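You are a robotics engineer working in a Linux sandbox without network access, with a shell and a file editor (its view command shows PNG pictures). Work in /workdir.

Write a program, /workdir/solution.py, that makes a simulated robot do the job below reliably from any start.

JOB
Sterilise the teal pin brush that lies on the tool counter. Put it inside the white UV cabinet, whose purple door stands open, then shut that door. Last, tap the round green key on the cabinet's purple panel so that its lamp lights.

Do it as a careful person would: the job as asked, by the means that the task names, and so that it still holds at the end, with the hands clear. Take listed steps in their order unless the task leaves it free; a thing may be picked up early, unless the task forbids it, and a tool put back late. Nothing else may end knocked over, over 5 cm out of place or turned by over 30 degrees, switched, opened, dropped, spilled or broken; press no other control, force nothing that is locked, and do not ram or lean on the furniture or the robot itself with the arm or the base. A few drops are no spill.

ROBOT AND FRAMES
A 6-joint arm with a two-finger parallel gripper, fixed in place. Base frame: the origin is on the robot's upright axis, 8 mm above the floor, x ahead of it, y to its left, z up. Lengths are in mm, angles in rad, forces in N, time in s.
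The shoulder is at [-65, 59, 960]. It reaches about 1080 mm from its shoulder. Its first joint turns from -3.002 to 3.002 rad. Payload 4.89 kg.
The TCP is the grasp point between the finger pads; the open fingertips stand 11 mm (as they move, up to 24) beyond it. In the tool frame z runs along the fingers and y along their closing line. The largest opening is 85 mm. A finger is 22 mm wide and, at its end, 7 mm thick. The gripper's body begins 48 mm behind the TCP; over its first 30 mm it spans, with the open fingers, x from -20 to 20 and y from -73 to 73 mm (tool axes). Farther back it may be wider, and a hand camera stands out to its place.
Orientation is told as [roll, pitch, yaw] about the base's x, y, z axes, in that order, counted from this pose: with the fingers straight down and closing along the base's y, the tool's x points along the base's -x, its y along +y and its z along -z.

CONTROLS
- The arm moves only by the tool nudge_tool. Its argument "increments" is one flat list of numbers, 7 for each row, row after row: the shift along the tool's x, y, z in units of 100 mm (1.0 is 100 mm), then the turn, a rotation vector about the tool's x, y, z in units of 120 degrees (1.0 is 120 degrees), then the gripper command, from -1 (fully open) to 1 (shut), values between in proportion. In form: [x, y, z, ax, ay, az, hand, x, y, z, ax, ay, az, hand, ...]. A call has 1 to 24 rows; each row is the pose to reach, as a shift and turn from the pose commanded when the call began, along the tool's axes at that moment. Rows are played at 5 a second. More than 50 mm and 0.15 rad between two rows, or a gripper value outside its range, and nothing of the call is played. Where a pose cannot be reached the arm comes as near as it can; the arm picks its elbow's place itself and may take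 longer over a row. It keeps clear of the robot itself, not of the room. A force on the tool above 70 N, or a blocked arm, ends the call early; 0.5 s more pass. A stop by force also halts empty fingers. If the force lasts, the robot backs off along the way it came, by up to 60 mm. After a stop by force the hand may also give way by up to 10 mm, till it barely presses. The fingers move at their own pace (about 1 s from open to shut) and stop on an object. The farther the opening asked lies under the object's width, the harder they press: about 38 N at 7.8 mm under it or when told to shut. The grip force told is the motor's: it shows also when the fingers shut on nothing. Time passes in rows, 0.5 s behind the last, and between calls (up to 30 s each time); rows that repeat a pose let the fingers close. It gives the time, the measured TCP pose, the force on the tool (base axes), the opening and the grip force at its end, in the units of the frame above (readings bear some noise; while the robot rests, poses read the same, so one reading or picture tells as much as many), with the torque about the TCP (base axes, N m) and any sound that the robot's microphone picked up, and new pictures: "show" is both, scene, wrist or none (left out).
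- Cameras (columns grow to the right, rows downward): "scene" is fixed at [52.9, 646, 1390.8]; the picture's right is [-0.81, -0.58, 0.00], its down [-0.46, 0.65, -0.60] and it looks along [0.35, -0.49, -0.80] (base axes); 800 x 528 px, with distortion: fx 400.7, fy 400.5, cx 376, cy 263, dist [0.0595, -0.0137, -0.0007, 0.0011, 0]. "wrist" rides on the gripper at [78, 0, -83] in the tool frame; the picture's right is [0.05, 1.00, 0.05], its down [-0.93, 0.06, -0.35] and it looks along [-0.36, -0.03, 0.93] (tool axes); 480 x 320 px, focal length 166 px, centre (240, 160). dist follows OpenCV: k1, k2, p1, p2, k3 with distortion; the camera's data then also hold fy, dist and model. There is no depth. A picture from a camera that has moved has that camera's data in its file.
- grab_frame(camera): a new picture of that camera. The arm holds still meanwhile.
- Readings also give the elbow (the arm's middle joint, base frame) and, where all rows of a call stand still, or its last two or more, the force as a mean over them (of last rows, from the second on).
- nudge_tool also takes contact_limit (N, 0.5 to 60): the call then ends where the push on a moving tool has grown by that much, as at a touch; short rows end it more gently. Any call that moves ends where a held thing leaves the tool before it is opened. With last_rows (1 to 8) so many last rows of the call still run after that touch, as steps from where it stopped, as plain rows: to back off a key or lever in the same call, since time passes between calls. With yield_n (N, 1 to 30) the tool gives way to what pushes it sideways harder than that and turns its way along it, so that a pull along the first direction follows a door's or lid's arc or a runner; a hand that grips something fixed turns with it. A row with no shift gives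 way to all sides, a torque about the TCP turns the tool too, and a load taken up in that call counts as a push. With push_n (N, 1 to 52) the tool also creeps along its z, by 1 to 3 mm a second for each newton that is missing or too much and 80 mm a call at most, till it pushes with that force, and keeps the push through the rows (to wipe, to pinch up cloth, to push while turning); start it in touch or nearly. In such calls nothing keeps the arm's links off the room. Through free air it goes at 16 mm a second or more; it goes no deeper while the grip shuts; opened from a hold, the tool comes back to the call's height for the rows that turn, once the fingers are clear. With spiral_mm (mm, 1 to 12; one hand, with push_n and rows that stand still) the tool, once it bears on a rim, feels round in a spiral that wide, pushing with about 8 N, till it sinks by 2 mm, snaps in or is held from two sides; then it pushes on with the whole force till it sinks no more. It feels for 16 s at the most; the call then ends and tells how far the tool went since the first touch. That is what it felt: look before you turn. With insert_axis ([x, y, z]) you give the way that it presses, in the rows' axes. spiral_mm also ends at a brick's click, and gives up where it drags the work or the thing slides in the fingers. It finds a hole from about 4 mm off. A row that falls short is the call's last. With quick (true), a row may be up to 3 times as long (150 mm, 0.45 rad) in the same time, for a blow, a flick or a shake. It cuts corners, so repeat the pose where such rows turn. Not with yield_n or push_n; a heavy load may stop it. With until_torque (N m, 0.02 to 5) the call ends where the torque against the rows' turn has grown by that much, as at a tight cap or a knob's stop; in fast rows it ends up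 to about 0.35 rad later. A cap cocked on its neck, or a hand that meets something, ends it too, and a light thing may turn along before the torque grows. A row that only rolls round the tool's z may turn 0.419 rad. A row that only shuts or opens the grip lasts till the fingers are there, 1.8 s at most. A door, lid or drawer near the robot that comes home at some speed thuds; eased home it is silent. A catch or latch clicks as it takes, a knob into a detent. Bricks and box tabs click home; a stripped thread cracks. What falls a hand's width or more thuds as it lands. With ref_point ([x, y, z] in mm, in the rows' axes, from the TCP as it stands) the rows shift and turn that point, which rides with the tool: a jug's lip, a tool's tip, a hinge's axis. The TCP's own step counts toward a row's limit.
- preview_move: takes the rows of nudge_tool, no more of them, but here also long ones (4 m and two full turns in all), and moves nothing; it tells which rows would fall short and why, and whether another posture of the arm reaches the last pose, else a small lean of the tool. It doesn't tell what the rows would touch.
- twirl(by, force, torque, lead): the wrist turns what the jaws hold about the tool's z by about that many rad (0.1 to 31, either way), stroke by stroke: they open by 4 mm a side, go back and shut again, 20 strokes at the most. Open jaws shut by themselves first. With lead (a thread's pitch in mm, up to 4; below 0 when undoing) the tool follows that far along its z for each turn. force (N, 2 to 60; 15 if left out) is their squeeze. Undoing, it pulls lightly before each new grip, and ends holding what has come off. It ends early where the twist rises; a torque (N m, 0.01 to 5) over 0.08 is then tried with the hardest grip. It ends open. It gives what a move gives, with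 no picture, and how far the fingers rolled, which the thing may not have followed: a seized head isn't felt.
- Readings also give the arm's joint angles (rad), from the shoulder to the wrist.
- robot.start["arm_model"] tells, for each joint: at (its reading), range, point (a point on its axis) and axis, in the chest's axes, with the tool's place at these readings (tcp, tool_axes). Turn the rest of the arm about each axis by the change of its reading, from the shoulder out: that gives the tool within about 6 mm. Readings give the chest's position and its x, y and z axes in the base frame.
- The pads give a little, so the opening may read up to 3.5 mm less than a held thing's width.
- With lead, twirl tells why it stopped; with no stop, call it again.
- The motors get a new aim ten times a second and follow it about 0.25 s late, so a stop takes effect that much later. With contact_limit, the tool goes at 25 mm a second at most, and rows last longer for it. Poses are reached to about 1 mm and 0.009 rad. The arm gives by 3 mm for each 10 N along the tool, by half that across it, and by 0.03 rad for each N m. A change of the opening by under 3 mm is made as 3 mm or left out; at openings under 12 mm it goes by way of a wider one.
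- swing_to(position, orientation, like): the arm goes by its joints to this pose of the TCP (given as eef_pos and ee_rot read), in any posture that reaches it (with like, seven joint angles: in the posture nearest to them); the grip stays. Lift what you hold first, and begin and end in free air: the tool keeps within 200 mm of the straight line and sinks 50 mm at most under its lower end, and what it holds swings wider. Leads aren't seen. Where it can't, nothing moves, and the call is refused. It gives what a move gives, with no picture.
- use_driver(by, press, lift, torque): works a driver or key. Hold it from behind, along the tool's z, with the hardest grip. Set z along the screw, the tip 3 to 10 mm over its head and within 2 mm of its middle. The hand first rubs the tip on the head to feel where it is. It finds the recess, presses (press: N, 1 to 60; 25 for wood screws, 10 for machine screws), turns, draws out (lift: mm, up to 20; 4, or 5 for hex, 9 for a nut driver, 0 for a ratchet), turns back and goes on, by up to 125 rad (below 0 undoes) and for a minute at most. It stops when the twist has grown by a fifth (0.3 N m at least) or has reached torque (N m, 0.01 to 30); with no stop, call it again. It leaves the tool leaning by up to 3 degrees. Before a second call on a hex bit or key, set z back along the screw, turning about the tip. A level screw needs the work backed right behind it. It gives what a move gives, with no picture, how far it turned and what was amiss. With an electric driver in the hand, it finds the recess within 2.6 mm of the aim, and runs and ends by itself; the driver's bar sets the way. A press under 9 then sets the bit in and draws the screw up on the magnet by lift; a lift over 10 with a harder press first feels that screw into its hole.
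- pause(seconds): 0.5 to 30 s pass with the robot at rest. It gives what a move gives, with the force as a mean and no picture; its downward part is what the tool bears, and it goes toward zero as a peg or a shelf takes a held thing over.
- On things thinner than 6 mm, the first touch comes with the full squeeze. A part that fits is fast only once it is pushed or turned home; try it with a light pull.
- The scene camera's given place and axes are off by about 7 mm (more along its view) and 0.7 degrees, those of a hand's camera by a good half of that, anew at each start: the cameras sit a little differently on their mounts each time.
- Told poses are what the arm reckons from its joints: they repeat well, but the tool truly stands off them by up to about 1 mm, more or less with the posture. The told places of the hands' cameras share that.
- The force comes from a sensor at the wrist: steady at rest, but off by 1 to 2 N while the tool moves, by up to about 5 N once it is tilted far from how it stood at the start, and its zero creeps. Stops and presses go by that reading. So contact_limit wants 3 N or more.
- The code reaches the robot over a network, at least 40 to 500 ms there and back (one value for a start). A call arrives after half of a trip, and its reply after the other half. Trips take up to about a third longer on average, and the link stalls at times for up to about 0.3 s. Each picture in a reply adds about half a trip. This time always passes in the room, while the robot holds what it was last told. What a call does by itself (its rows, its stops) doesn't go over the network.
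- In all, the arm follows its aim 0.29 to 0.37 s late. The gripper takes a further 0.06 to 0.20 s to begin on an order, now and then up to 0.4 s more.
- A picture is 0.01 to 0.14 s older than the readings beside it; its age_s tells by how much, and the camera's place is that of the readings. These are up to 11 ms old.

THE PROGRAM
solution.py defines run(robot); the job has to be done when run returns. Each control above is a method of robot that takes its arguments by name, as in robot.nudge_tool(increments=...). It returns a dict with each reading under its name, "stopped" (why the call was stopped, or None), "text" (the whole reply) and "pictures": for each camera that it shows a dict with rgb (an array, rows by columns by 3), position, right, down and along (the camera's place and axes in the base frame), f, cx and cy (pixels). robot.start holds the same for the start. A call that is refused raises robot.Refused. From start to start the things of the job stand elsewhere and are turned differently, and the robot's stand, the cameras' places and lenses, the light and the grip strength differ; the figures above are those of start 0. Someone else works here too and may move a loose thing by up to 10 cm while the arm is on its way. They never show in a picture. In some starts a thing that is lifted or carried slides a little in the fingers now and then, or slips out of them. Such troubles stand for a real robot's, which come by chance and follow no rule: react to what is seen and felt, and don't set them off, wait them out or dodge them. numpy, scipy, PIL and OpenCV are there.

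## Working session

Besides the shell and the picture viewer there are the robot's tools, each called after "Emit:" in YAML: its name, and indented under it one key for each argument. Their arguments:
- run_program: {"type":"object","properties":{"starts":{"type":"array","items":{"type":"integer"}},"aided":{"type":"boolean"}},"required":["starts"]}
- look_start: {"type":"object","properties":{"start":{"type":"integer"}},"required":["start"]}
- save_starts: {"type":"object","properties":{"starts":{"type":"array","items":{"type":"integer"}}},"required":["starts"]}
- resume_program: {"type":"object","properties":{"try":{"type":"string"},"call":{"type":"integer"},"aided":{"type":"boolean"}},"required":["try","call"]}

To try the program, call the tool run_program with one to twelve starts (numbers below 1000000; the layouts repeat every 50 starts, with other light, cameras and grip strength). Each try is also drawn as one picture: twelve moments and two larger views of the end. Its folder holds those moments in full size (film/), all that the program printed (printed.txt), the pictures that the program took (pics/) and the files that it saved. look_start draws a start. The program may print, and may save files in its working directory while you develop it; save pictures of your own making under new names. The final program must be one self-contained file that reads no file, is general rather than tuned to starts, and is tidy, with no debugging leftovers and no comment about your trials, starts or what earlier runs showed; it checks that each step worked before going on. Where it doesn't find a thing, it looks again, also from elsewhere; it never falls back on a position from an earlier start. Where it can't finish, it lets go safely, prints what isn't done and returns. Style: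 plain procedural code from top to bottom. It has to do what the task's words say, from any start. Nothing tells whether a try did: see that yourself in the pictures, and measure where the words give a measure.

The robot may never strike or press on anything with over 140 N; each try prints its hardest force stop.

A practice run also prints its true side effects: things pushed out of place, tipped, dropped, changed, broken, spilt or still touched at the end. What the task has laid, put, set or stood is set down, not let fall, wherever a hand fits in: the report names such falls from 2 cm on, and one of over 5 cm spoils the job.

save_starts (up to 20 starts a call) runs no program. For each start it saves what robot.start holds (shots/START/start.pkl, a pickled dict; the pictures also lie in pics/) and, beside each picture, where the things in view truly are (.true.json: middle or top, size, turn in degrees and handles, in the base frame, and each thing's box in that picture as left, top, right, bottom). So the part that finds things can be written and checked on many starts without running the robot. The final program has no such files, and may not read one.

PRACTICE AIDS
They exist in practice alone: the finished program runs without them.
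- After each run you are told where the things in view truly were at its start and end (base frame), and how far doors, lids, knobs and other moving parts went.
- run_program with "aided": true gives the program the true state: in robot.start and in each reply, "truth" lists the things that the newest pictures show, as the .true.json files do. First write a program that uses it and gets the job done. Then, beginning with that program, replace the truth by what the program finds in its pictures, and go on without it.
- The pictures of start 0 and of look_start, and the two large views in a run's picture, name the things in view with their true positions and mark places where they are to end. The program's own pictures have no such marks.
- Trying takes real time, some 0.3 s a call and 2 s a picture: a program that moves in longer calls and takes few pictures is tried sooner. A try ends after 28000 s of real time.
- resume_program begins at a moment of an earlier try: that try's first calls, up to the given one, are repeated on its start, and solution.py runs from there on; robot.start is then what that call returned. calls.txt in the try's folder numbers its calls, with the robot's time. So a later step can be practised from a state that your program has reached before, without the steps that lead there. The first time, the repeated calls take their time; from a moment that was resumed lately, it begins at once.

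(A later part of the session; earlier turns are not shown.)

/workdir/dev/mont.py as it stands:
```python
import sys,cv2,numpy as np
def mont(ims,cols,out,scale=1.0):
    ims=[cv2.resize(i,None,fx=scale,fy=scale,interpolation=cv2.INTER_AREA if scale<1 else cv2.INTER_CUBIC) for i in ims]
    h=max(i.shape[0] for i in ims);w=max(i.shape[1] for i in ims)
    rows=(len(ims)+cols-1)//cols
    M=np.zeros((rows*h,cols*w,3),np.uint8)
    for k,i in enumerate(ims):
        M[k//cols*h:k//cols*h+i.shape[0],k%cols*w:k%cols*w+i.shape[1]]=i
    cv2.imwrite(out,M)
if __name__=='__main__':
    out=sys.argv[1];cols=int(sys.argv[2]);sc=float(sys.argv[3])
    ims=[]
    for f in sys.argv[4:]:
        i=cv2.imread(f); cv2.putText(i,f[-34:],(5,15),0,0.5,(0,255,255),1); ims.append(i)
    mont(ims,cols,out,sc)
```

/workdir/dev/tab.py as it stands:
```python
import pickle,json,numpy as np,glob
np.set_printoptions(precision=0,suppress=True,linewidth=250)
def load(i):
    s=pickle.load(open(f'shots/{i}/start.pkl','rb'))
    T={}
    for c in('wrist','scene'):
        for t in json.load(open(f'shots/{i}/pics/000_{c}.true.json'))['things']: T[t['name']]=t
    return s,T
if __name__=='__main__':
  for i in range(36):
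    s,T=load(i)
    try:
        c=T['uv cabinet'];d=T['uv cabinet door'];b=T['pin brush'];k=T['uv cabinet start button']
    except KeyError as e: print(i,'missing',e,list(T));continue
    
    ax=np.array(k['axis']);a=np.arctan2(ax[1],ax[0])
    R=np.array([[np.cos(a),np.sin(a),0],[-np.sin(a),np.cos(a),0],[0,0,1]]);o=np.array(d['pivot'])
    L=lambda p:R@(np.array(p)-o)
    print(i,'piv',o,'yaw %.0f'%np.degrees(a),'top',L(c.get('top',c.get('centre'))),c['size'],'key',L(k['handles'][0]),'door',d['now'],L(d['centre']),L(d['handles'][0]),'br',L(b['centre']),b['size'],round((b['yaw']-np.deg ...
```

```bash
cd /workdir; cat > dev/tab2.py <<'E'
from tab import *
for i in range(36):
    s,T=load(i)
    m=s['arm_model'];sc=s['pictures']['scene'];w=s['pictures']['wrist']
    print(i,s['eef_pos'],s['ee_rot'],s['joint angles'],s['chest position'],s['chest axes'][0],m['point'][0],'sc',sc['position'],sc['f'],sc['rgb'].shape[:2],sc.get('model'),'w',w['f'],w['rgb'].shape[:2],w.get('model'), w['position']-np.array(s['eef_pos']))
E
PYTHONPATH=dev python3 dev/tab2.py
```

```text
0 [112.7, 428.1, 1054.1] [0.0, -0.001, 0.0] [1.133, -0.175, 0.0, 1.957, 1.784, 1.573, 1.133] [0.2, 0.0, 960.2] [1.0, 0.0, 0.0] [60.0, 0.0, 0.0] sc [  53.  646. 1391.] 400.7 (528, 800) radial w 165.6 (320, 480) None [-78.  -2.  82.]
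1 [539.5, 11.0, 1200.8] [0.0, 0.0, 0.0] [-0.26, -0.063, 0.0, 1.484, 1.419, 1.571, -0.26] [-0.2, -0.1, 960.0] [1.0, 0.0001, 0.0] [60.0, 0.0, 0.0] sc [  56.  646. 1507.] 299.2 (528, 800) radial w 160.9 (320, 480) None [-77.   3.  80.]
2 [522.9, -201.6, 1200.7] [0.0, 0.0, 0.0] [-0.679, -0.002, 0.0, 1.424, 1.422, 1.571, -0.679] [-0.0, -0.0, 960.0] [1.0, 0.0, 0.0] [60.0, 0.0, 0.0] sc [  53.  643. 1679.] 395.7 (528, 800) radial w 174.6 (320, 480) None [-77.  -4.  83.]
3 [534.9, 330.9, 1134.6] [0.002, -0.002, 0.0] [0.374, 0.168, 0.0, 1.41, 1.578, 1.571, 0.374] [0.1, 0.2, 960.1] [1.0, 0.0, 0.0] [60.0, 0.0, 0.0] sc [  50.  644. 1590.] 328.9 (528, 800) radial w 165.1 (320, 480) None [-77.  -1.  82.]
4 [263.8, 393.8, 1244.7] [0.001, 0.0, -0.002] [0.787, -0.129, 0.0, 1.429, 1.3, 1.571, 0.787] [0.0, -0.0, 959.9] [1.0, -0.0004, 0.0] [60.0, 0.0, 0.0] sc [ 398. -644. 1522.] 333.2 (528, 800) radial w 143.5 (320, 480) None [-79.   1.  78.]
5 [505.5, 210.5, 1189.0] [0.0, 0.0, 0.0] [0.166, -0.035, 0.0, 1.487, 1.452, 1.571, 0.166] [-0.1, -0.0, 960.1] [1.0, 0.0, 0.0] [60.0, 0.0, 0.0] sc [  56.  646. 1509.] 355.5 (528, 800) radial w 168.3 (320, 480) None [-78.  -1.  82.]
6 [524.2, -197.4, 1194.8] [0.0, 0.0, 0.0] [-0.67, -0.005, 0.0, 1.443, 1.438, 1.571, -0.67] [0.1, 0.1, 959.9] [1.0, 0.0, 0.0] [60.0, 0.0, 0.0] sc [  54. -645. 1446.] 399.7 (528, 800) radial w 143.9 (320, 480) None [-82.   2.  78.]
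7 [577.0, -93.0, 1176.4] [0.0, 0.0, 0.0] [-0.436, 0.042, 0.0, 1.443, 1.484, 1.571, -0.436] [-0.1, 0.1, 960.0] [1.0, 0.0004, 0.0] [60.0, 0.0, 0.0] sc [  55.  496. 1492.] 350.1 (528, 800) radial w 165.6 (320, 480) None [-81.  -7.  79.]
8 [459.6, -180.3, 1080.6] [-0.002, 0.0, -0.002] [-0.735, -0.168, 0.0, 1.883, 1.717, 1.571, -0.733] [-0.1, -0.3, 960.0] [1.0, -0.0004, 0.0] [60.0, 0.0, 0.0] sc [ 223.  645. 1577.] 363.3 (528, 800) radial w 166.7 (320, 480) None [-80.   4.  83.]
9 [-36.1, 559.3, 1107.8] [0.0, 0.0, 0.0] [1.503, 0.143, 0.0, 1.506, 1.649, 1.571, 1.503] [-0.1, -0.1, 960.1] [1.0, -0.0001, 0.0] [60.0, 0.0, 0.0] sc [ 223. -494. 1420.] 356.5 (528, 800) radial w 176.5 (320, 480) None [-82.   2.  82.]
10 [558.1, -49.3, 1115.9] [0.0, 0.0, 0.0] [-0.37, -0.021, 0.0, 1.66, 1.639, 1.571, -0.37] [-0.0, 0.0, 959.8] [1.0, 0.0, 0.0] [60.0, 0.0, 0.0] sc [ 222.  644. 1395.] 313.8 (528, 800) radial w 172.5 (320, 480) None [-80.  -6.  78.]
11 [-29.5, -560.1, 1147.6] [-0.002, 0.0, 0.0] [-1.967, 0.14, 0.0, 1.41, 1.552, 1.571, -1.967] [-0.1, -0.2, 959.9] [1.0, -0.0001, 0.0] [60.0, 0.0, 0.0] sc [  50. -501. 1420.] 330.9 (528, 800) radial w 152.5 (320, 480) None [-79.  -3.  84.]
12 [553.5, -88.0, 1163.4] [0.0, 0.0, 0.0] [-0.447, -0.019, 0.0, 1.538, 1.518, 1.571, -0.447] [0.0, -0.0, 959.9] [1.0, -0.0001, 0.0] [60.0, 0.0, 0.0] sc [  51.  642. 1429.] 339.1 (528, 800) radial w 160.7 (320, 480) None [-82.   4.  78.]
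13 [565.2, -214.3, 1090.0] [-0.002, 0.001, 0.002] [-0.648, 0.103, 0.0, 1.599, 1.702, 1.573, -0.649] [-0.1, 0.1, 959.8] [1.0, 0.0001, 0.0] [60.0, 0.0, 0.0] sc [ 407.  497. 1430.] 353.6 (528, 800) radial w 178.8 (320, 480) None [-80.  -2.  80.]
14 [-259.5, -731.2, 1128.1] [-0.002, 0.0, 0.0] [-2.152, 0.834, 0.0, 0.414, 1.248, 1.571, -2.152] [0.1, -0.1, 959.9] [1.0, -0.0001, 0.0] [60.0, 0.0, 0.0] sc [ 397.  642. 1657.] 353.9 (528, 800) radial w 177.5 (320, 480) None [-84.  -1.  79.]
15 [429.8, -365.1, 1152.1] [-0.002, -0.001, 0.0] [-1.04, 0.023, 0.0, 1.525, 1.552, 1.571, -1.04] [-0.0, 0.1, 960.1] [1.0, 0.0, 0.0] [60.0, 0.0, 0.0] sc [  55. -644. 1400.] 417.1 (528, 800) radial w 155.4 (320, 480) None [-82.   3.  81.]
16 [393.8, -284.3, 1254.8] [0.0, 0.0, 0.0] [-1.016, -0.134, 0.0, 1.407, 1.272, 1.571, -1.016] [-0.1, -0.1, 959.9] [1.0, 0.0, 0.0] [60.0, 0.0, 0.0] sc [ 403.  644. 1686.] 407.3 (528, 800) radial w 160.9 (320, 480) None [-80.  -7.  77.]
17 [438.6, -323.7, 1182.1] [0.0, 0.0, 0.002] [-0.981, -0.024, 0.0, 1.494, 1.47, 1.571, -0.981] [-0.1, -0.0, 959.9] [1.0, 0.0004, 0.0] [60.0, 0.0, 0.0] sc [ 221.  643. 1485.] 337.3 (528, 800) radial w 178.8 (320, 480) None [-79.   4.  82.]
18 [267.1, 418.7, 1152.4] [0.002, -0.002, 0.002] [0.82, -0.105, 0.0, 1.646, 1.543, 1.571, 0.819] [-0.0, -0.1, 960.1] [1.0, 0.0, 0.0] [60.0, 0.0, 0.0] sc [ 399. -492. 1601.] 325.4 (528, 800) radial w 153.2 (320, 480) None [-82.  -6.  81.]
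19 [541.3, 194.7, 1199.6] [0.0, 0.0, 0.0] [0.124, 0.033, 0.0, 1.393, 1.424, 1.571, 0.122] [-0.2, -0.0, 960.0] [1.0, 0.0002, 0.0] [60.0, 0.0, 0.0] sc [ 226.  646. 1520.] 305.2 (528, 800) radial w 143.1 (320, 480) None [-75.  -6.  78.]
20 [537.3, 255.3, 1170.1] [0.0, -0.002, 0.002] [0.241, 0.079, 0.0, 1.421, 1.499, 1.571, 0.239] [0.0, -0.2, 960.0] [1.0, 0.0, 0.0] [60.0, 0.0, 0.0] sc [  54.  495. 1430.] 295.9 (528, 800) radial w 178.1 (320, 480) None [-85.  -0.  80.]
21 [285.4, -441.6, 1216.9] [0.0, 0.0, 0.0] [-1.372, -0.017, 0.0, 1.398, 1.381, 1.571, -1.372] [0.1, 0.2, 960.1] [1.0, -0.0004, 0.0] [60.0, 0.0, 0.0] sc [ 404.  496. 1681.] 316.8 (528, 800) radial w 164.6 (320, 480) None [-84.   2.  80.]
22 [382.6, 268.8, 1198.2] [0.002, 0.0, 0.0] [0.37, -0.211, 0.0, 1.616, 1.405, 1.571, 0.37] [-0.1, 0.1, 960.0] [1.0, -0.0004, 0.0] [60.0, 0.0, 0.0] sc [ 218. -643. 1536.] 300.4 (528, 800) radial w 154.6 (320, 480) None [-76.   4.  78.]
23 [-1.5, -567.9, 1057.3] [-0.002, 0.0, 0.0] [-1.916, 0.168, 0.0, 1.607, 1.777, 1.571, -1.916] [-0.0, -0.0, 960.0] [1.0, 0.0001, 0.0] [60.0, 0.0, 0.0] sc [  53. -650. 1388.] 342.3 (528, 800) radial w 166.7 (320, 480) None [-74.  -4.  77.]
24 [543.0, 137.4, 1075.5] [0.0, 0.0, 0.0] [0.007, -0.005, 0.0, 1.749, 1.745, 1.571, 0.007] [-0.0, 0.1, 959.9] [1.0, -0.0001, 0.0] [60.0, 0.0, 0.0] sc [  53.  645. 1412.] 383.8 (528, 800) radial w 165.0 (320, 480) None [-75.   3.  78.]
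25 [554.7, 154.9, 1184.9] [0.0, 0.002, 0.0] [0.042, 0.026, 0.0, 1.436, 1.463, 1.571, 0.042] [0.1, 0.1, 960.1] [1.0, -0.0002, 0.0] [60.0, 0.0, 0.0] sc [  55.  499. 1604.] 424.5 (528, 800) radial w 160.9 (320, 480) None [-82.   0.  79.]
26 [415.0, 230.0, 1263.4] [-0.004, -0.004, -0.005] [0.255, -0.166, 0.0, 1.408, 1.246, 1.576, 0.26] [0.1, 0.0, 960.3] [1.0, -0.0002, 0.0] [60.0, 0.0, 0.0] sc [ 221. -493. 1510.] 362.8 (528, 800) radial w 178.8 (320, 480) None [-78.  -5.  80.]
27 [536.0, 124.7, 1069.3] [0.0, 0.0, -0.002] [-0.019, -0.028, 0.0, 1.785, 1.758, 1.571, -0.017] [-0.0, 0.1, 960.0] [1.0, -0.0004, 0.0] [60.0, 0.0, 0.0] sc [  54.  643. 1398.] 377.2 (528, 800) radial w 176.5 (320, 480) None [-81.  -2.  83.]
28 [301.7, -452.8, 1169.9] [0.002, 0.002, 0.0] [-1.344, 0.01, 0.0, 1.491, 1.501, 1.573, -1.346] [-0.1, 0.2, 959.9] [1.0, 0.0001, 0.0] [60.0, 0.0, 0.0] sc [ 221.  642. 1656.] 399.8 (528, 800) radial w 166.2 (320, 480) None [-78.   2.  80.]
29 [109.2, -531.6, 1140.9] [0.0, -0.001, 0.0] [-1.733, 0.059, 0.0, 1.515, 1.573, 1.569, -1.733] [0.1, -0.1, 959.9] [1.0, -0.0002, 0.0] [60.0, 0.0, 0.0] sc [ 221. -501. 1503.] 301.4 (528, 800) radial w 180.1 (320, 480) None [-82.   2.  78.]
30 [469.8, -306.2, 1206.2] [0.0, 0.0, 0.0] [-0.908, 0.016, 0.0, 1.395, 1.41, 1.571, -0.908] [0.0, -0.1, 959.9] [1.0, 0.0003, 0.0] [60.0, 0.0, 0.0] sc [ 226.  645. 1489.] 394.3 (528, 800) radial w 173.1 (320, 480) None [-80.   0.  84.]
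31 [606.8, 152.3, 1075.3] [0.0, -0.001, 0.004] [0.033, 0.152, 0.0, 1.581, 1.735, 1.571, 0.03] [-0.0, 0.0, 960.0] [1.0, 0.0, 0.0] [60.0, 0.0, 0.0] sc [  58.  649. 1412.] 308.6 (528, 800) radial w 179.6 (320, 480) None [-85.   1.  82.]
32 [381.0, 410.8, 1169.6] [0.0, 0.0, 0.0] [0.648, 0.03, 0.0, 1.471, 1.503, 1.571, 0.648] [0.2, 0.2, 960.0] [1.0, -0.0004, 0.0] [60.0, 0.0, 0.0] sc [  56.  502. 1424.] 321.4 (528, 800) radial w 159.4 (320, 480) None [-80.   3.  80.]
33 [538.7, -155.8, 1216.0] [0.0, -0.002, 0.0] [-0.585, 0.0, 0.0, 1.384, 1.384, 1.569, -0.585] [-0.1, -0.0, 960.1] [1.0, 0.0, 0.0] [60.0, 0.0, 0.0] sc [ 221.  493. 1521.] 362.4 (528, 800) radial w 172.0 (320, 480) None [-86.  -4.  84.]
34 [500.7, 208.5, 1199.3] [-0.002, 0.002, -0.002] [0.164, -0.044, 0.0, 1.468, 1.422, 1.573, 0.166] [-0.0, 0.0, 959.9] [1.0, 0.0, 0.0] [60.0, 0.0, 0.0] sc [  56. -498. 1443.] 356.6 (528, 800) radial w 179.3 (320, 480) None [-78.  -2.  83.]
35 [151.2, 479.2, 1192.7] [0.0, 0.0, 0.0] [1.105, -0.045, 0.0, 1.487, 1.442, 1.571, 1.105] [0.1, 0.0, 959.9] [1.0, -0.0002, 0.0] [60.0, 0.0, 0.0] sc [ 223.  501. 1508.] 286.3 (528, 800) radial w 167.9 (320, 480) None [-83.  -7.  84.]
```

```bash
cd /workdir; cat > dev/crop.py <<'E'
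from tab import *
from mont import mont
import cv2
ims=[]
for i in range(36):
    s,T=load(i)
    t=[t for t in json.load(open(f'shots/{i}/pics/000_scene.true.json'))['things'] if t['name']=='pin brush']
    if not t: continue
    b=t[0]['box'];cx=(b[0]+b[2])//2;cy=(b[1]+b[3])//2;r=int(max(b[2]-b[0],b[3]-b[1])*0.65)
    im=cv2.getRectSubPix(s['pictures']['scene']['rgb'][:,:,::-1].copy(),(2*r,2*r),(cx,cy))
    im=cv2.resize(im,(220,220),interpolation=cv2.INTER_CUBIC);cv2.putText(im,str(i),(3,14),0,.5,(0,0,255));ims.append(im)
mont(ims[:35],7,'dev/m1.png')
E
PYTHONPATH=dev python3 dev/crop.py; cat > dev/oth.py <<'E'
from tab import *
for i in range(36):
    s,T=load(i)
    d=T['uv cabinet door'];k=T['uv cabinet start button']
    ax=np.array(k['axis']);a=np.arctan2(ax[1],ax[0])
    R=np.array([[np.cos(a),np.sin(a),0],[-np.sin(a),np.cos(a),0],[0,0,1]]);o=np.array(d['pivot'])
    L=lambda p:R@(np.array(p)-o)
    sc=-L(k['centre'])[1]/352
    print(i,'%.3f %.1f'%(sc,(o[2]+8)/sc),d['now'],[(n,L(t.get('centre',t.get('top'))).round().tolist(),t.get('size')) for n,t in T.items() if not n.startswith('uv') and n!='pin brush'])
E
PYTHONPATH=dev python3 dev/oth.py
```

```text
0 0.909 907.1 105.0 [('coarse comb', [-139.0, 39.0, -2.0], [149.0, 35.0, 6.0]), ('ear cleaner bottle', [-221.0, 212.0, 42.0], [36.0, 36.0, 95.0])]
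1 1.006 925.3 99.3 [('coconut cologne bottle', [-247.0, 250.0, 60.0], [44.0, 44.0, 127.0]), ('coarse comb', [-140.0, 131.0, -1.0], [165.0, 39.0, 6.0]), ('chicken dog food can', [-101.0, 222.0, 50.0], [78.0, 76.0, 109.0]), ('face comb', [-218.0, 364.0, -1.0], [114.0, 39.0, 6.0]), ('ultrasonic bath button', [16.0, 158.0, 52.0], None)]
2 1.037 907.7 105.0 [('coarse comb', [-177.0, 46.0, -3.0], [170.0, 40.0, 6.0])]
3 0.942 911.5 105.0 [('flea-killing shampoo bottle', [-85.0, 220.0, 125.0], [70.0, 70.0, 257.0]), ('face comb', [-183.0, 275.0, 0.0], [107.0, 37.0, 6.0]), ('coarse comb', [-105.0, 93.0, 0.0], [155.0, 37.0, 6.0])]
4 1.033 915.6 93.5 [('shine spray bottle', [-74.0, 130.0, 91.0], [53.0, 53.0, 191.0]), ('face comb', [-210.0, 276.0, -1.0], [116.0, 40.0, 6.0]), ('ultrasonic bath button', [16.0, 160.0, 53.0], None), ('water beaker', [-54.0, 447.0, 63.0], [104.0, 104.0, 134.0]), ('coarse comb', [-161.0, 157.0, -1.0], [169.0, 40.0, 6.0]), ('ultrasonic bath', [100.0, 245.0, 75.0], [265.0, 228.0, 159.0]), ('towel warmer button', [-26.0, 616.0, 59.0], None)]
5 1.029 906.3 105.0 [('coarse comb', [-189.0, 65.0, -2.0], [169.0, 40.0, 6.0])]
6 0.950 923.0 105.0 []
7 1.005 912.1 99.4 []
8 0.930 913.1 105.0 []
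9 0.928 914.9 93.1 [('empty bottle', [-84.0, 198.0, 73.0], [53.0, 53.0, 152.0]), ('ultrasonic bath button', [15.0, 145.0, 48.0], None), ('coarse comb', [-114.0, 121.0, -1.0], [152.0, 36.0, 6.0]), ('ultrasonic bath', [92.0, 221.0, 68.0], [238.0, 205.0, 143.0]), ('face comb', [-194.0, 315.0, -1.0], [105.0, 36.0, 6.0]), ('ultrasonic bath plug', [335.0, 115.0, 121.0], [34.0, 38.0, 41.0]), ('ultrasonic bath cord', [279.0, 131.0, 21.0], None)]
10 0.914 902.6 102.7 [('coarse comb', [-182.0, 131.0, -1.0], [150.0, 36.0, 6.0])]
11 0.929 918.2 93.9 []
12 0.934 918.6 105.0 [('detangling conditioner bottle', [-124.0, 210.0, 100.0], [57.0, 57.0, 211.0]), ('coarse comb', [-137.0, 60.0, -2.0], [153.0, 36.0, 6.0]), ('ultrasonic bath button', [15.0, 146.0, 47.0], None), ('ultrasonic bath', [93.0, 223.0, 67.0], [240.0, 206.0, 144.0])]
13 0.944 910.1 105.0 [('coarse comb', [-156.0, 73.0, -2.0], [155.0, 37.0, 6.0])]
14 1.005 913.3 99.1 []
15 0.903 917.6 105.0 []
16 1.037 915.4 102.7 []
17 0.999 911.9 105.0 []
18 0.949 913.0 98.5 [('distilled water bottle', [-87.0, 212.0, 138.0], [74.0, 74.0, 282.0]), ('ultrasonic bath button', [14.0, 147.0, 49.0], None), ('coarse comb', [-216.0, 132.0, -1.0], [156.0, 37.0, 6.0]), ('ultrasonic bath', [93.0, 226.0, 70.0], [243.0, 209.0, 146.0]), ('face comb', [-211.0, 345.0, -1.0], [107.0, 37.0, 6.0]), ('water beaker', [-70.0, 446.0, 57.0], [92.0, 92.0, 120.0])]
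19 1.041 906.2 105.0 [('coarse comb', [-180.0, 52.0, -2.0], [171.0, 41.0, 6.0]), ('chicken dog food can', [-90.0, 192.0, 51.0], [80.0, 78.0, 112.0]), ('face comb', [-198.0, 307.0, -2.0], [117.0, 41.0, 6.0])]
20 0.949 907.1 105.0 []
21 1.025 921.7 104.5 []
22 1.039 920.0 96.3 [('coarse comb', [-166.0, 139.0, 0.0], [171.0, 41.0, 6.0]), ('strawberry cologne bottle', [-245.0, 253.0, 87.0], [56.0, 56.0, 182.0]), ('ear cleaner bottle', [-85.0, 167.0, 50.0], [36.0, 36.0, 107.0])]
23 0.906 909.2 105.0 []
24 0.916 921.9 105.0 [('vanilla perfume bottle', [-212.0, 194.0, 54.0], [46.0, 46.0, 115.0]), ('coarse comb', [-119.0, 140.0, -1.0], [150.0, 36.0, 6.0])]
25 0.950 920.0 100.1 [('coarse comb', [-141.0, 142.0, 0.0], [156.0, 37.0, 6.0]), ('ear cleaner bottle', [-77.0, 176.0, 42.0], [35.0, 35.0, 92.0]), ('face comb', [-213.0, 323.0, 0.0], [107.0, 37.0, 6.0])]
26 1.021 915.1 105.0 [('coarse comb', [-218.0, 119.0, -1.0], [167.0, 40.0, 6.0])]
27 0.907 912.1 92.5 [('coarse comb', [-127.0, 152.0, -1.0], [149.0, 35.0, 6.0]), ('face comb', [-196.0, 224.0, -1.0], [102.0, 35.0, 6.0]), ('ultrasonic bath button', [13.0, 141.0, 47.0], None)]
28 1.007 919.9 105.0 []
29 1.008 923.5 98.6 [('neutral shampoo bottle', [-227.0, -375.0, 100.0], [62.0, 62.0, 207.0]), ('empty bottle', [-73.0, 138.0, 79.0], [41.0, 41.0, 166.0]), ('coarse comb', [-155.0, 128.0, -1.0], [166.0, 39.0, 6.0])]
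30 1.001 913.5 105.0 []
31 0.924 908.1 95.6 [('coarse comb', [-130.0, 150.0, 0.0], [152.0, 36.0, 6.0]), ('flea collar box', [-80.0, 225.0, 49.0], [68.0, 25.0, 105.0]), ('ultrasonic bath button', [15.0, 144.0, 48.0], None), ('face comb', [-200.0, 322.0, 0.0], [104.0, 36.0, 6.0])]
32 0.940 908.6 105.0 [('coarse comb', [-147.0, 49.0, -2.0], [155.0, 37.0, 6.0]), ('ultrasonic bath button', [14.0, 147.0, 48.0], None)]
33 1.029 917.8 105.0 [('coarse comb', [-223.0, 86.0, -2.0], [169.0, 40.0, 6.0])]
34 0.946 922.9 105.0 []
35 1.020 917.9 105.0 [('coarse comb', [-217.0, 117.0, -3.0], [168.0, 40.0, 6.0])]Traceback (most recent call last):
  File "/workdir/dev/crop.py", line 2, in <module>
    from mont import mont
  File "/workdir/dev/mont.py", line 1, in <module>
    import sys,cv2,numpy as np
ModuleNotFoundError: No module named 'cv2'
```

View /workdir/dev/m1.png

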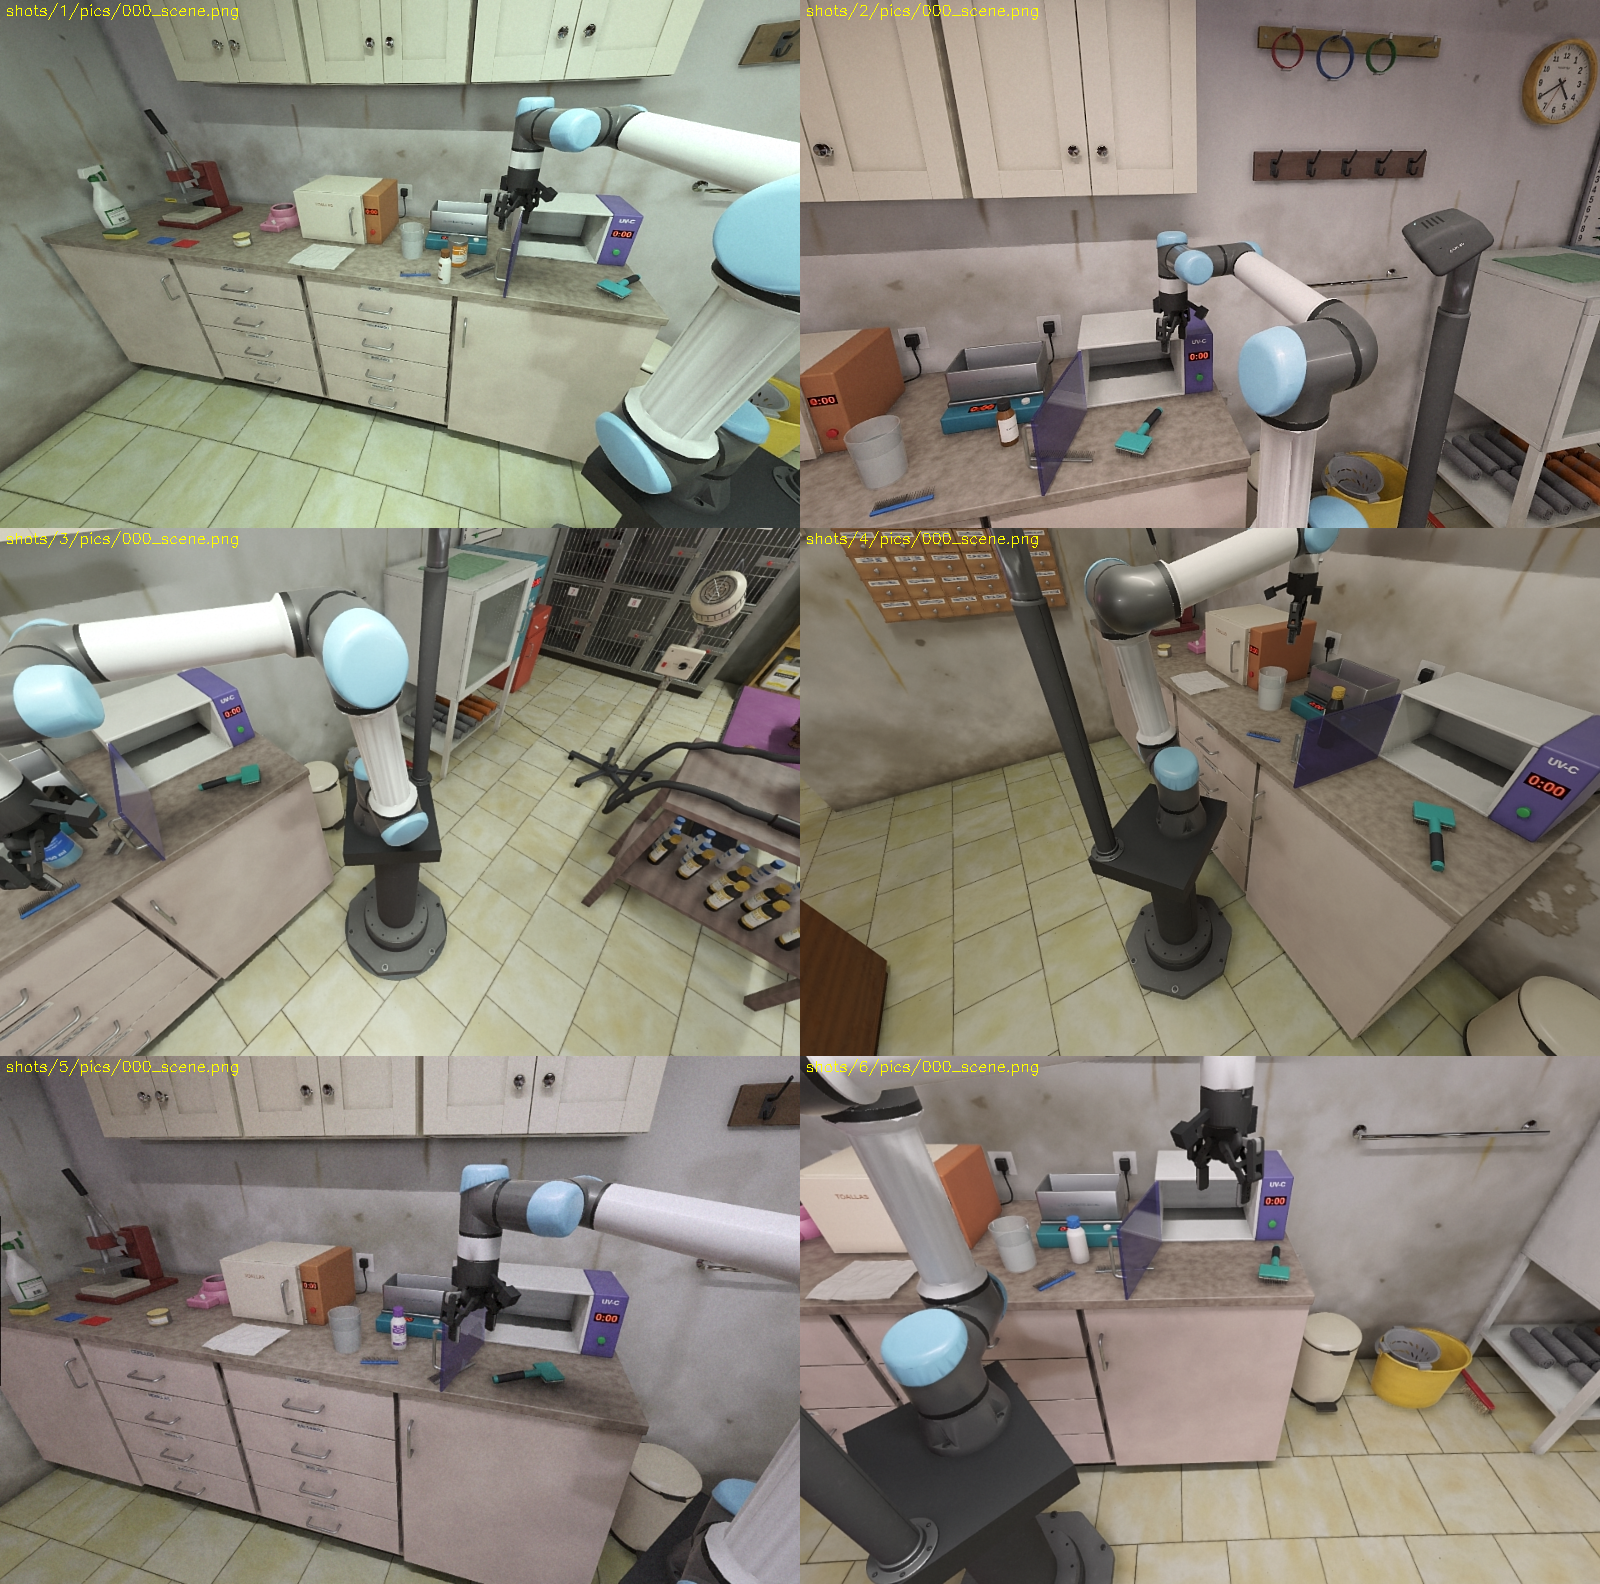

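```bash
cd /workdir; echo $PYTHONPATH; python3 dev/crop.py; cat > dev/crop2.py <<'E'
from tab import *
from mont import mont
import cv2
def proj(c,P):
    R=np.array([c['right'],c['down'],c['along']]);q=(np.array(P,float).reshape(-1,3)-c['position'])@R.T
    K=np.array([[c['f'],0,c['cx']],[0,c.get('fy',c['f']),c['cy']],[0,0,1]])
    return cv2.projectPoints(q,np.zeros(3),np.zeros(3),K,np.array(c.get('dist',np.zeros(5))))[0].reshape(-1,2)
if __name__=='__main__':
  ims=[]
  for i in range(19,36):
    s,T=load(i);c=s['pictures']['scene']
    p=(np.array(T['uv cabinet door']['centre'])+T['uv cabinet start button']['centre'])/2-[0,0,30]
    u=proj(c,p)[0];r=int(400*c['f']/((p-c['position'])@c['along']))
    im=cv2.getRectSubPix(c['rgb'][:,:,::-1].copy(),(2*r,int(1.5*r)),tuple(u))
    im=cv2.resize(im,(320,240),interpolation=cv2.INTER_CUBIC);cv2.putText(im,str(i),(3,14),0,.5,(0,0,255));ims.append(im)
  mont(ims,5,'dev/m2.png')
E
python3 dev/crop2.py
```

```text
(no output)
```

View /workdir/dev/m1.png

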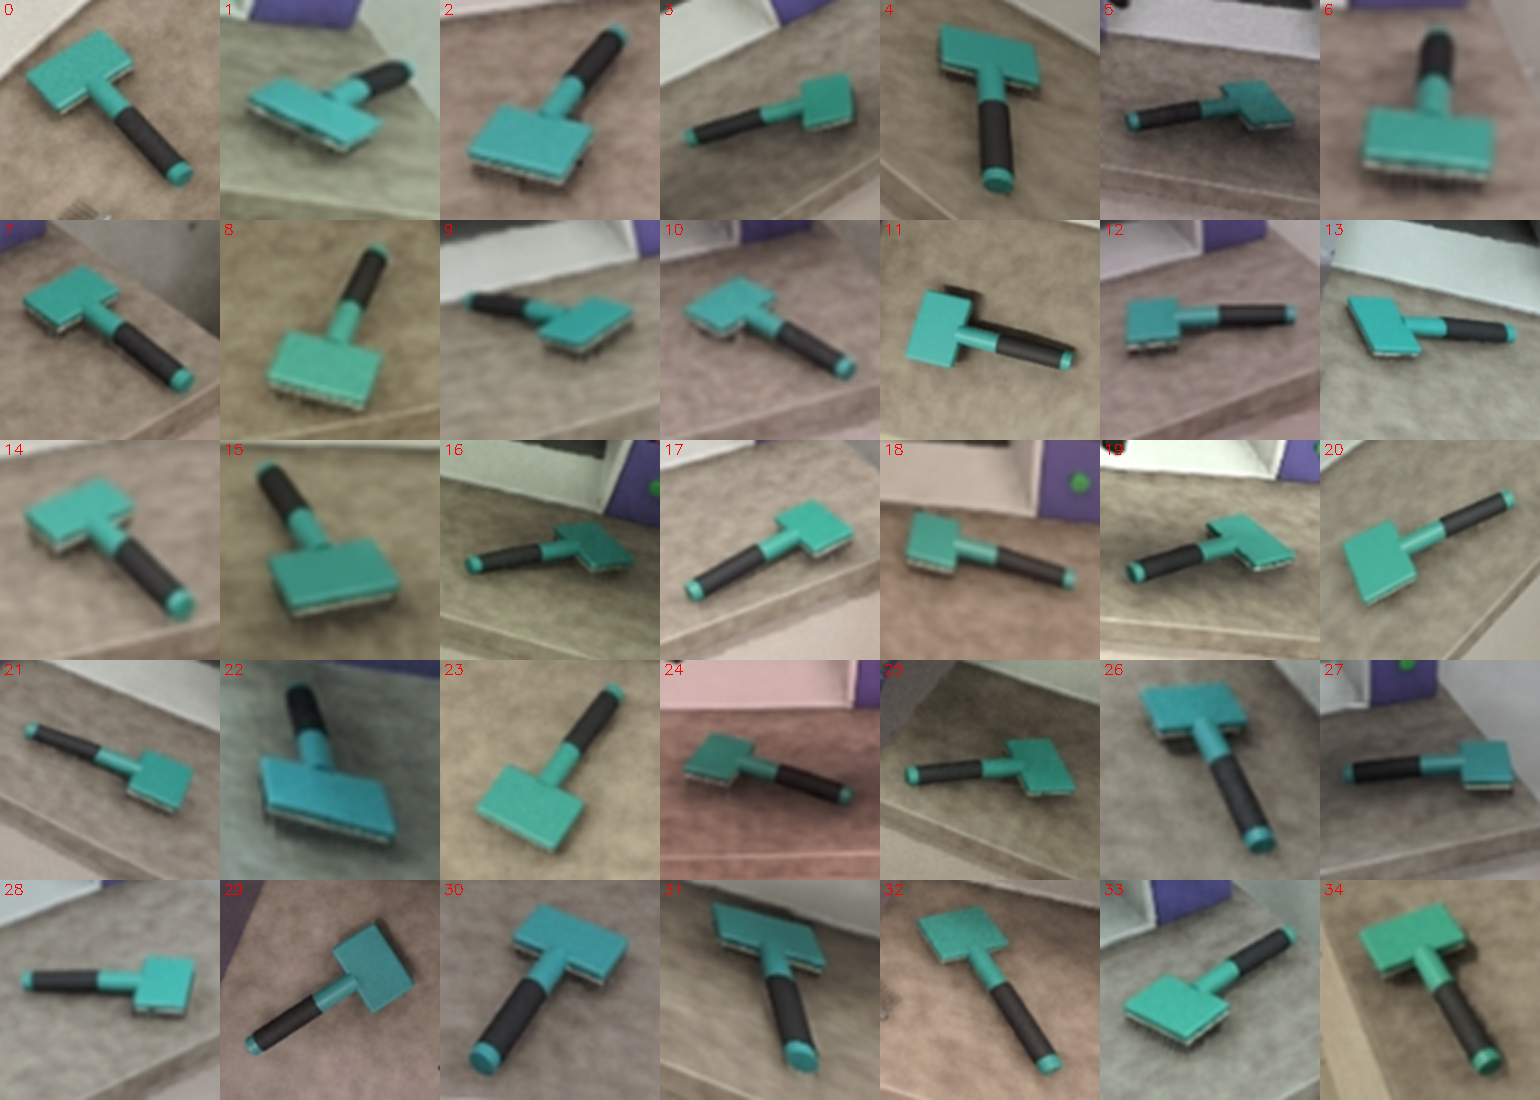

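View /workdir/dev/m2.png

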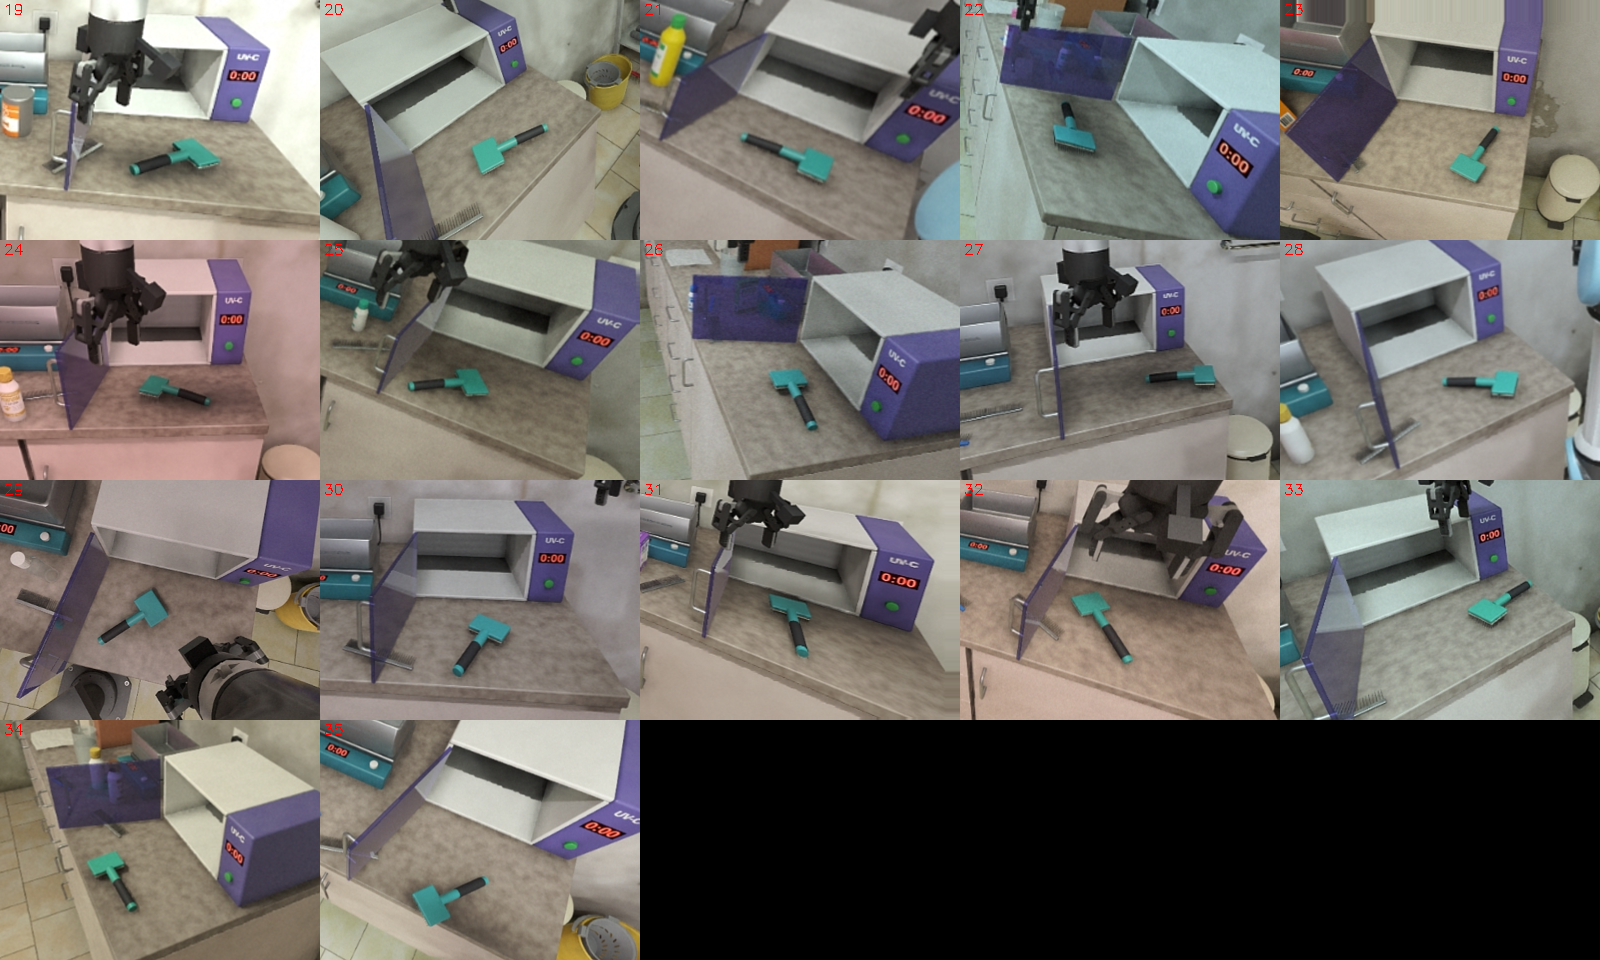

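```bash
cd /workdir; python3 dev/mont.py dev/m1.png 3 1 shots/{29,1,2,4,14,23}/pics/000_wrist.png; python3 - <<'E'
import cv2,sys
sys.path.insert(0,'dev')
from mont import mont
a=cv2.imread('shots/15/pics/000_scene.png')[60:400,380:580]
b=cv2.imread('shots/6/pics/000_scene.png')[0:170,350:480]
c=cv2.imread('shots/16/pics/000_scene.png')[30:230,560:690]
d=cv2.imread('shots/9/pics/000_scene.png')[20:200,20:160]
f=lambda i:cv2.resize(i,None,fx=600/i.shape[0],fy=600/i.shape[0],interpolation=cv2.INTER_CUBIC)
import numpy as np
cv2.imwrite('dev/m2.png',np.hstack([f(i) for i in(a,b,c,d)]))
E
```

```text
(no output)
```

View /workdir/dev/m1.png

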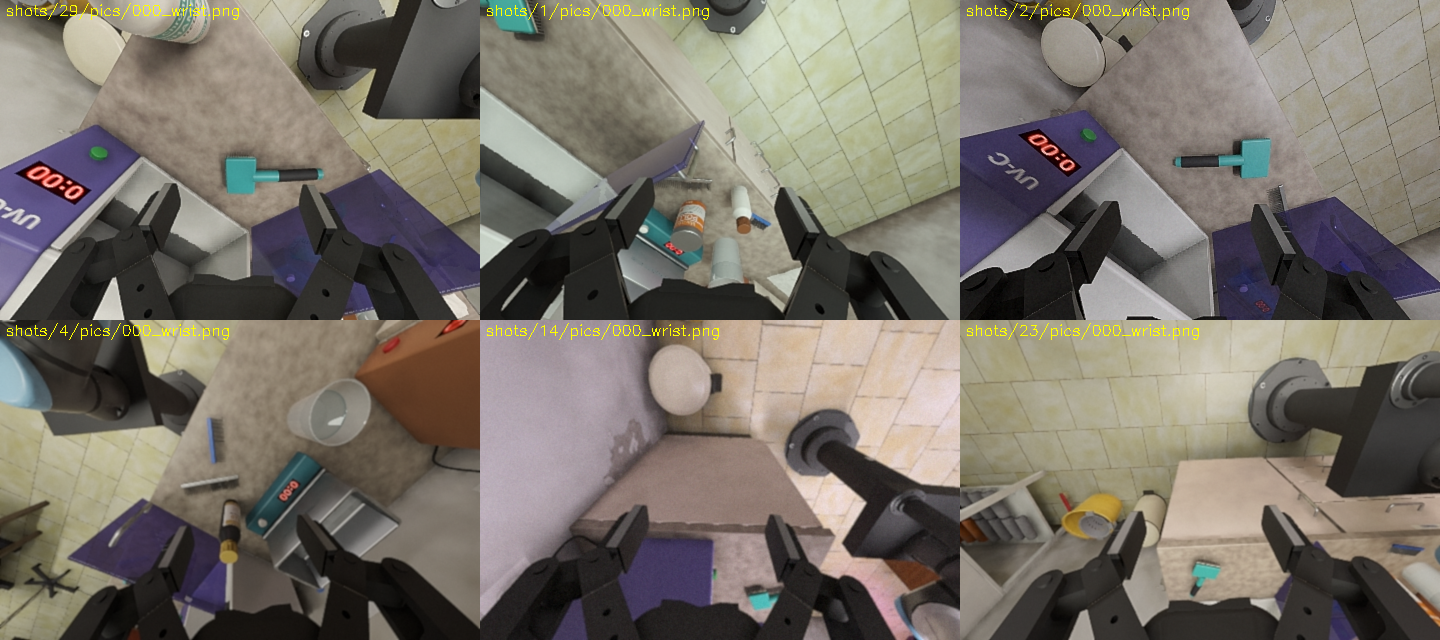

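View /workdir/dev/m2.png

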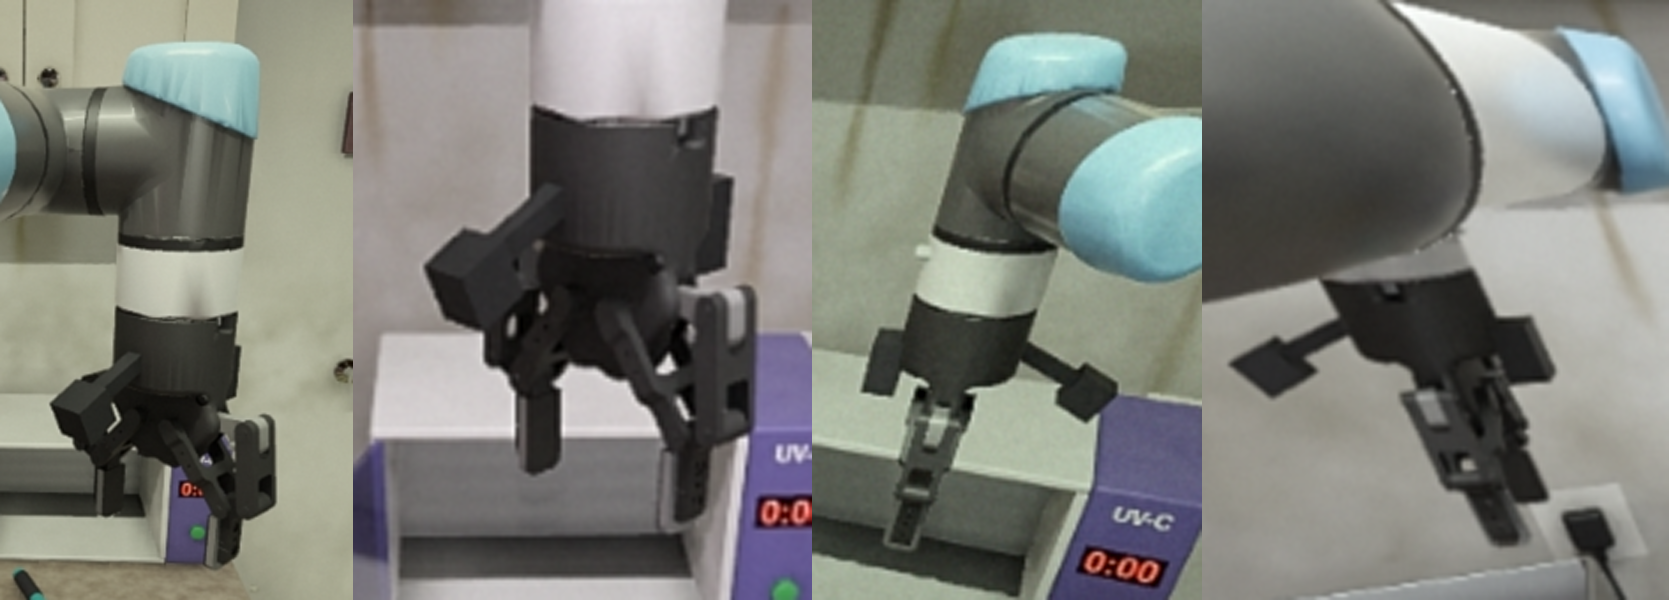

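```bash
cd /workdir; cat > dev/geo.py <<'E'
from tab import *
import cv2
def frame(T):
    d=T['uv cabinet door'];k=T['uv cabinet start button']
    o=np.array(d['pivot']);v=np.array(k['centre'])-o
    sc=np.hypot(v[0],v[1])/352.1
    a=np.arctan2(v[1],v[0])-np.arctan2(-352,8.3)
    R=np.array([[np.cos(a),-np.sin(a),0],[np.sin(a),np.cos(a),0],[0,0,1]])
    return o,R,sc,a
def KD(c): return np.array([[c['f'],0,c['cx']],[0,c.get('fy',c['f']),c['cy']],[0,0,1]]),np.array(c.get('dist',np.zeros(5)),float)
def ray(c,uv):
    K,D=KD(c);n=cv2.undistortPoints(np.array(uv,float).reshape(-1,1,2),K,D).reshape(-1,2)
    d=np.c_[n,np.ones(len(n))]@np.array([c['right'],c['down'],c['along']]);return d/np.linalg.norm(d,axis=1,keepdims=True)
def proj(c,P):
    R=np.array([c['right'],c['down'],c['along']]);q=(np.array(P,float).reshape(-1,3)-c['position'])@R.T
    K,D=KD(c)
    return cv2.projectPoints(q,np.zeros(3),np.zeros(3),K,D)[0].reshape(-1,2)
def tri(O,D):
    A=sum(np.eye(3)-np.outer(d,d) for d in D);b=sum((np.eye(3)-np.outer(d,d))@o for o,d in zip(O,D));p=np.linalg.solve(A,b)
    return p,np.array([np.linalg.norm(np.cross(p-o,d)) for o,d in zip(O,D)])
def tri_starts(obs):
    O=[];D=[]
    for i,uv in obs.items():
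        s,T=load(i);o,R,sc,a=frame(T);c=s['pictures']['scene']
        O.append((c['position']-o)@R/sc);D.append(ray(c,uv)[0]@R)
    return tri(O,D)
if __name__=='__main__':
    print('cupboard',tri_starts({2:(396,193),5:(648,77),1:(673,76),14:(387,241),18:(531,239)}))
    for i,uv in {0:(389,218),1:(668,320),2:(450,455),3:(308,241),4:(655,393),5:(646,365),6:(513,241),7:(447,312),8:(464,262),11:(392,361)}.items():
        s,T=load(i);o,R,sc,a=frame(T);c=s['pictures']['scene']
        O=(c['position']-o)@R/sc;d=ray(c,uv)[0]@R
        print(i,'counter corner',O+d*(-6-O[2])/d[2])
    np.set_printoptions(precision=1)
    rows={k:[] for k in['key','keyc','top','cen','size','br','tcp']}
    for i in range(36):
        s,T=load(i);o,R,sc,a=frame(T);L=lambda p:(np.array(p)-o)@R/sc
        for t in json.load(open(f'shots/{i}/pics/000_scene.true.json'))['things']:
            if t['name']=='uv cabinet':
                if 'top' in t: rows['top'].append(L(t['top']))
                else: rows['cen'].append(L(t['centre']));rows['size'].append(np.array(t['size'])/sc)
        rows['key'].append(L(T['uv cabinet start button']['handles'][0]));rows['keyc'].append(L(T['uv cabinet start button']['centre']))
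        rows['br'].append(np.array(T['pin brush']['size'])/sc);rows['tcp'].append(L(s['eef_pos']))
    for k,v in rows.items(): print(k,np.mean(v,0),np.std(v,0),np.min(v,0),np.max(v,0))
    print(np.array(rows['tcp']).round().tolist())
E
python3 dev/geo.py
```

```text
cupboard (array([ 167., -373.,  606.]), array([ 3.,  7., 15., 21.,  5.]))
0 counter corner [-268. -409.   -6.]
1 counter corner [-298. -403.   -6.]
2 counter corner [-280. -410.   -6.]
3 counter corner [-271. -419.   -6.]
4 counter corner [-304. -420.   -6.]
5 counter corner [-261. -404.   -6.]
6 counter corner [-291. -410.   -6.]
7 counter corner [-268. -401.   -6.]
8 counter corner [-172. -434.   -6.]
11 counter corner [-270. -433.   -6.]
key [   3.7 -352.    57.3] [0.4 0.4 0.6] [   2.9 -352.8   55.7] [   4.4 -350.9   58.4]
keyc [   8.3 -352.    57.3] [0.  0.  0.6] [   8.3 -352.    55.7] [   8.3 -352.    58.4]
top [ 126.  -152.1    5.8] [0.4 0.4 0.5] [ 125.3 -152.8    4.8] [ 127.1 -151.     6.7]
cen [ 136.5 -198.3   98.3] [0.3 0.5 0.5] [ 136.1 -199.5   97.4] [ 137.2 -197.4   99.5]
size [400.2 246.3 205.3] [0.5 0.4 0.4] [399.3 245.5 204.6] [400.9 247.  205.9]
br [186.   82.1  33.8] [0.4 0.3 0.3] [185.1  81.6  33.3] [186.7  82.7  34.3]
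tcp [-262.2 -157.4  287.6] [170.9 213.5  38.3] [-614.5 -650.7  216.1] [ 16.3 264.5 366.4]
[[-505.0, -114.0, 261.0], [-339.0, 55.0, 276.0], [-129.0, -254.0, 258.0], [-475.0, 154.0, 301.0], [-139.0, 264.0, 297.0], [-428.0, -11.0, 256.0], [-443.0, -142.0, 343.0], [-184.0, -459.0, 266.0], [-107.0, -476.0, 258.0], [-88.0, 117.0, 288.0], [-234.0, -175.0, 327.0], [-109.0, -510.0, 326.0], [-154.0, 4.0, 336.0], [-79.0, -298.0, 253.0], [16.0, -651.0, 217.0], [-541.0, -188.0, 366.0], [-321.0, -169.0, 303.0], [-53.0, -434.0, 279.0], [-152.0, 95.0, 310.0], [-392.0, 37.0, 254.0], [-46.0, -265.0, 334.0], [-152.0, -266.0, 273.0], [-290.0, -47.0, 241.0], [-614.0, -272.0, 266.0], [-408.0, -59.0, 262.0], [-356.0, 49.0, 336.0], [-243.0, -127.0, 331.0], [-356.0, -61.0, 276.0], [-145.0, -521.0, 250.0], [-189.0, -228.0, 216.0], [6.0, -450.0, 300.0], [-276.0, -31.0, 264.0], [-284.0, -65.0, 344.0], [-149.0, -212.0, 272.0], [-583.0, 56.0, 353.0], [-499.0, -14.0, 260.0]]
```

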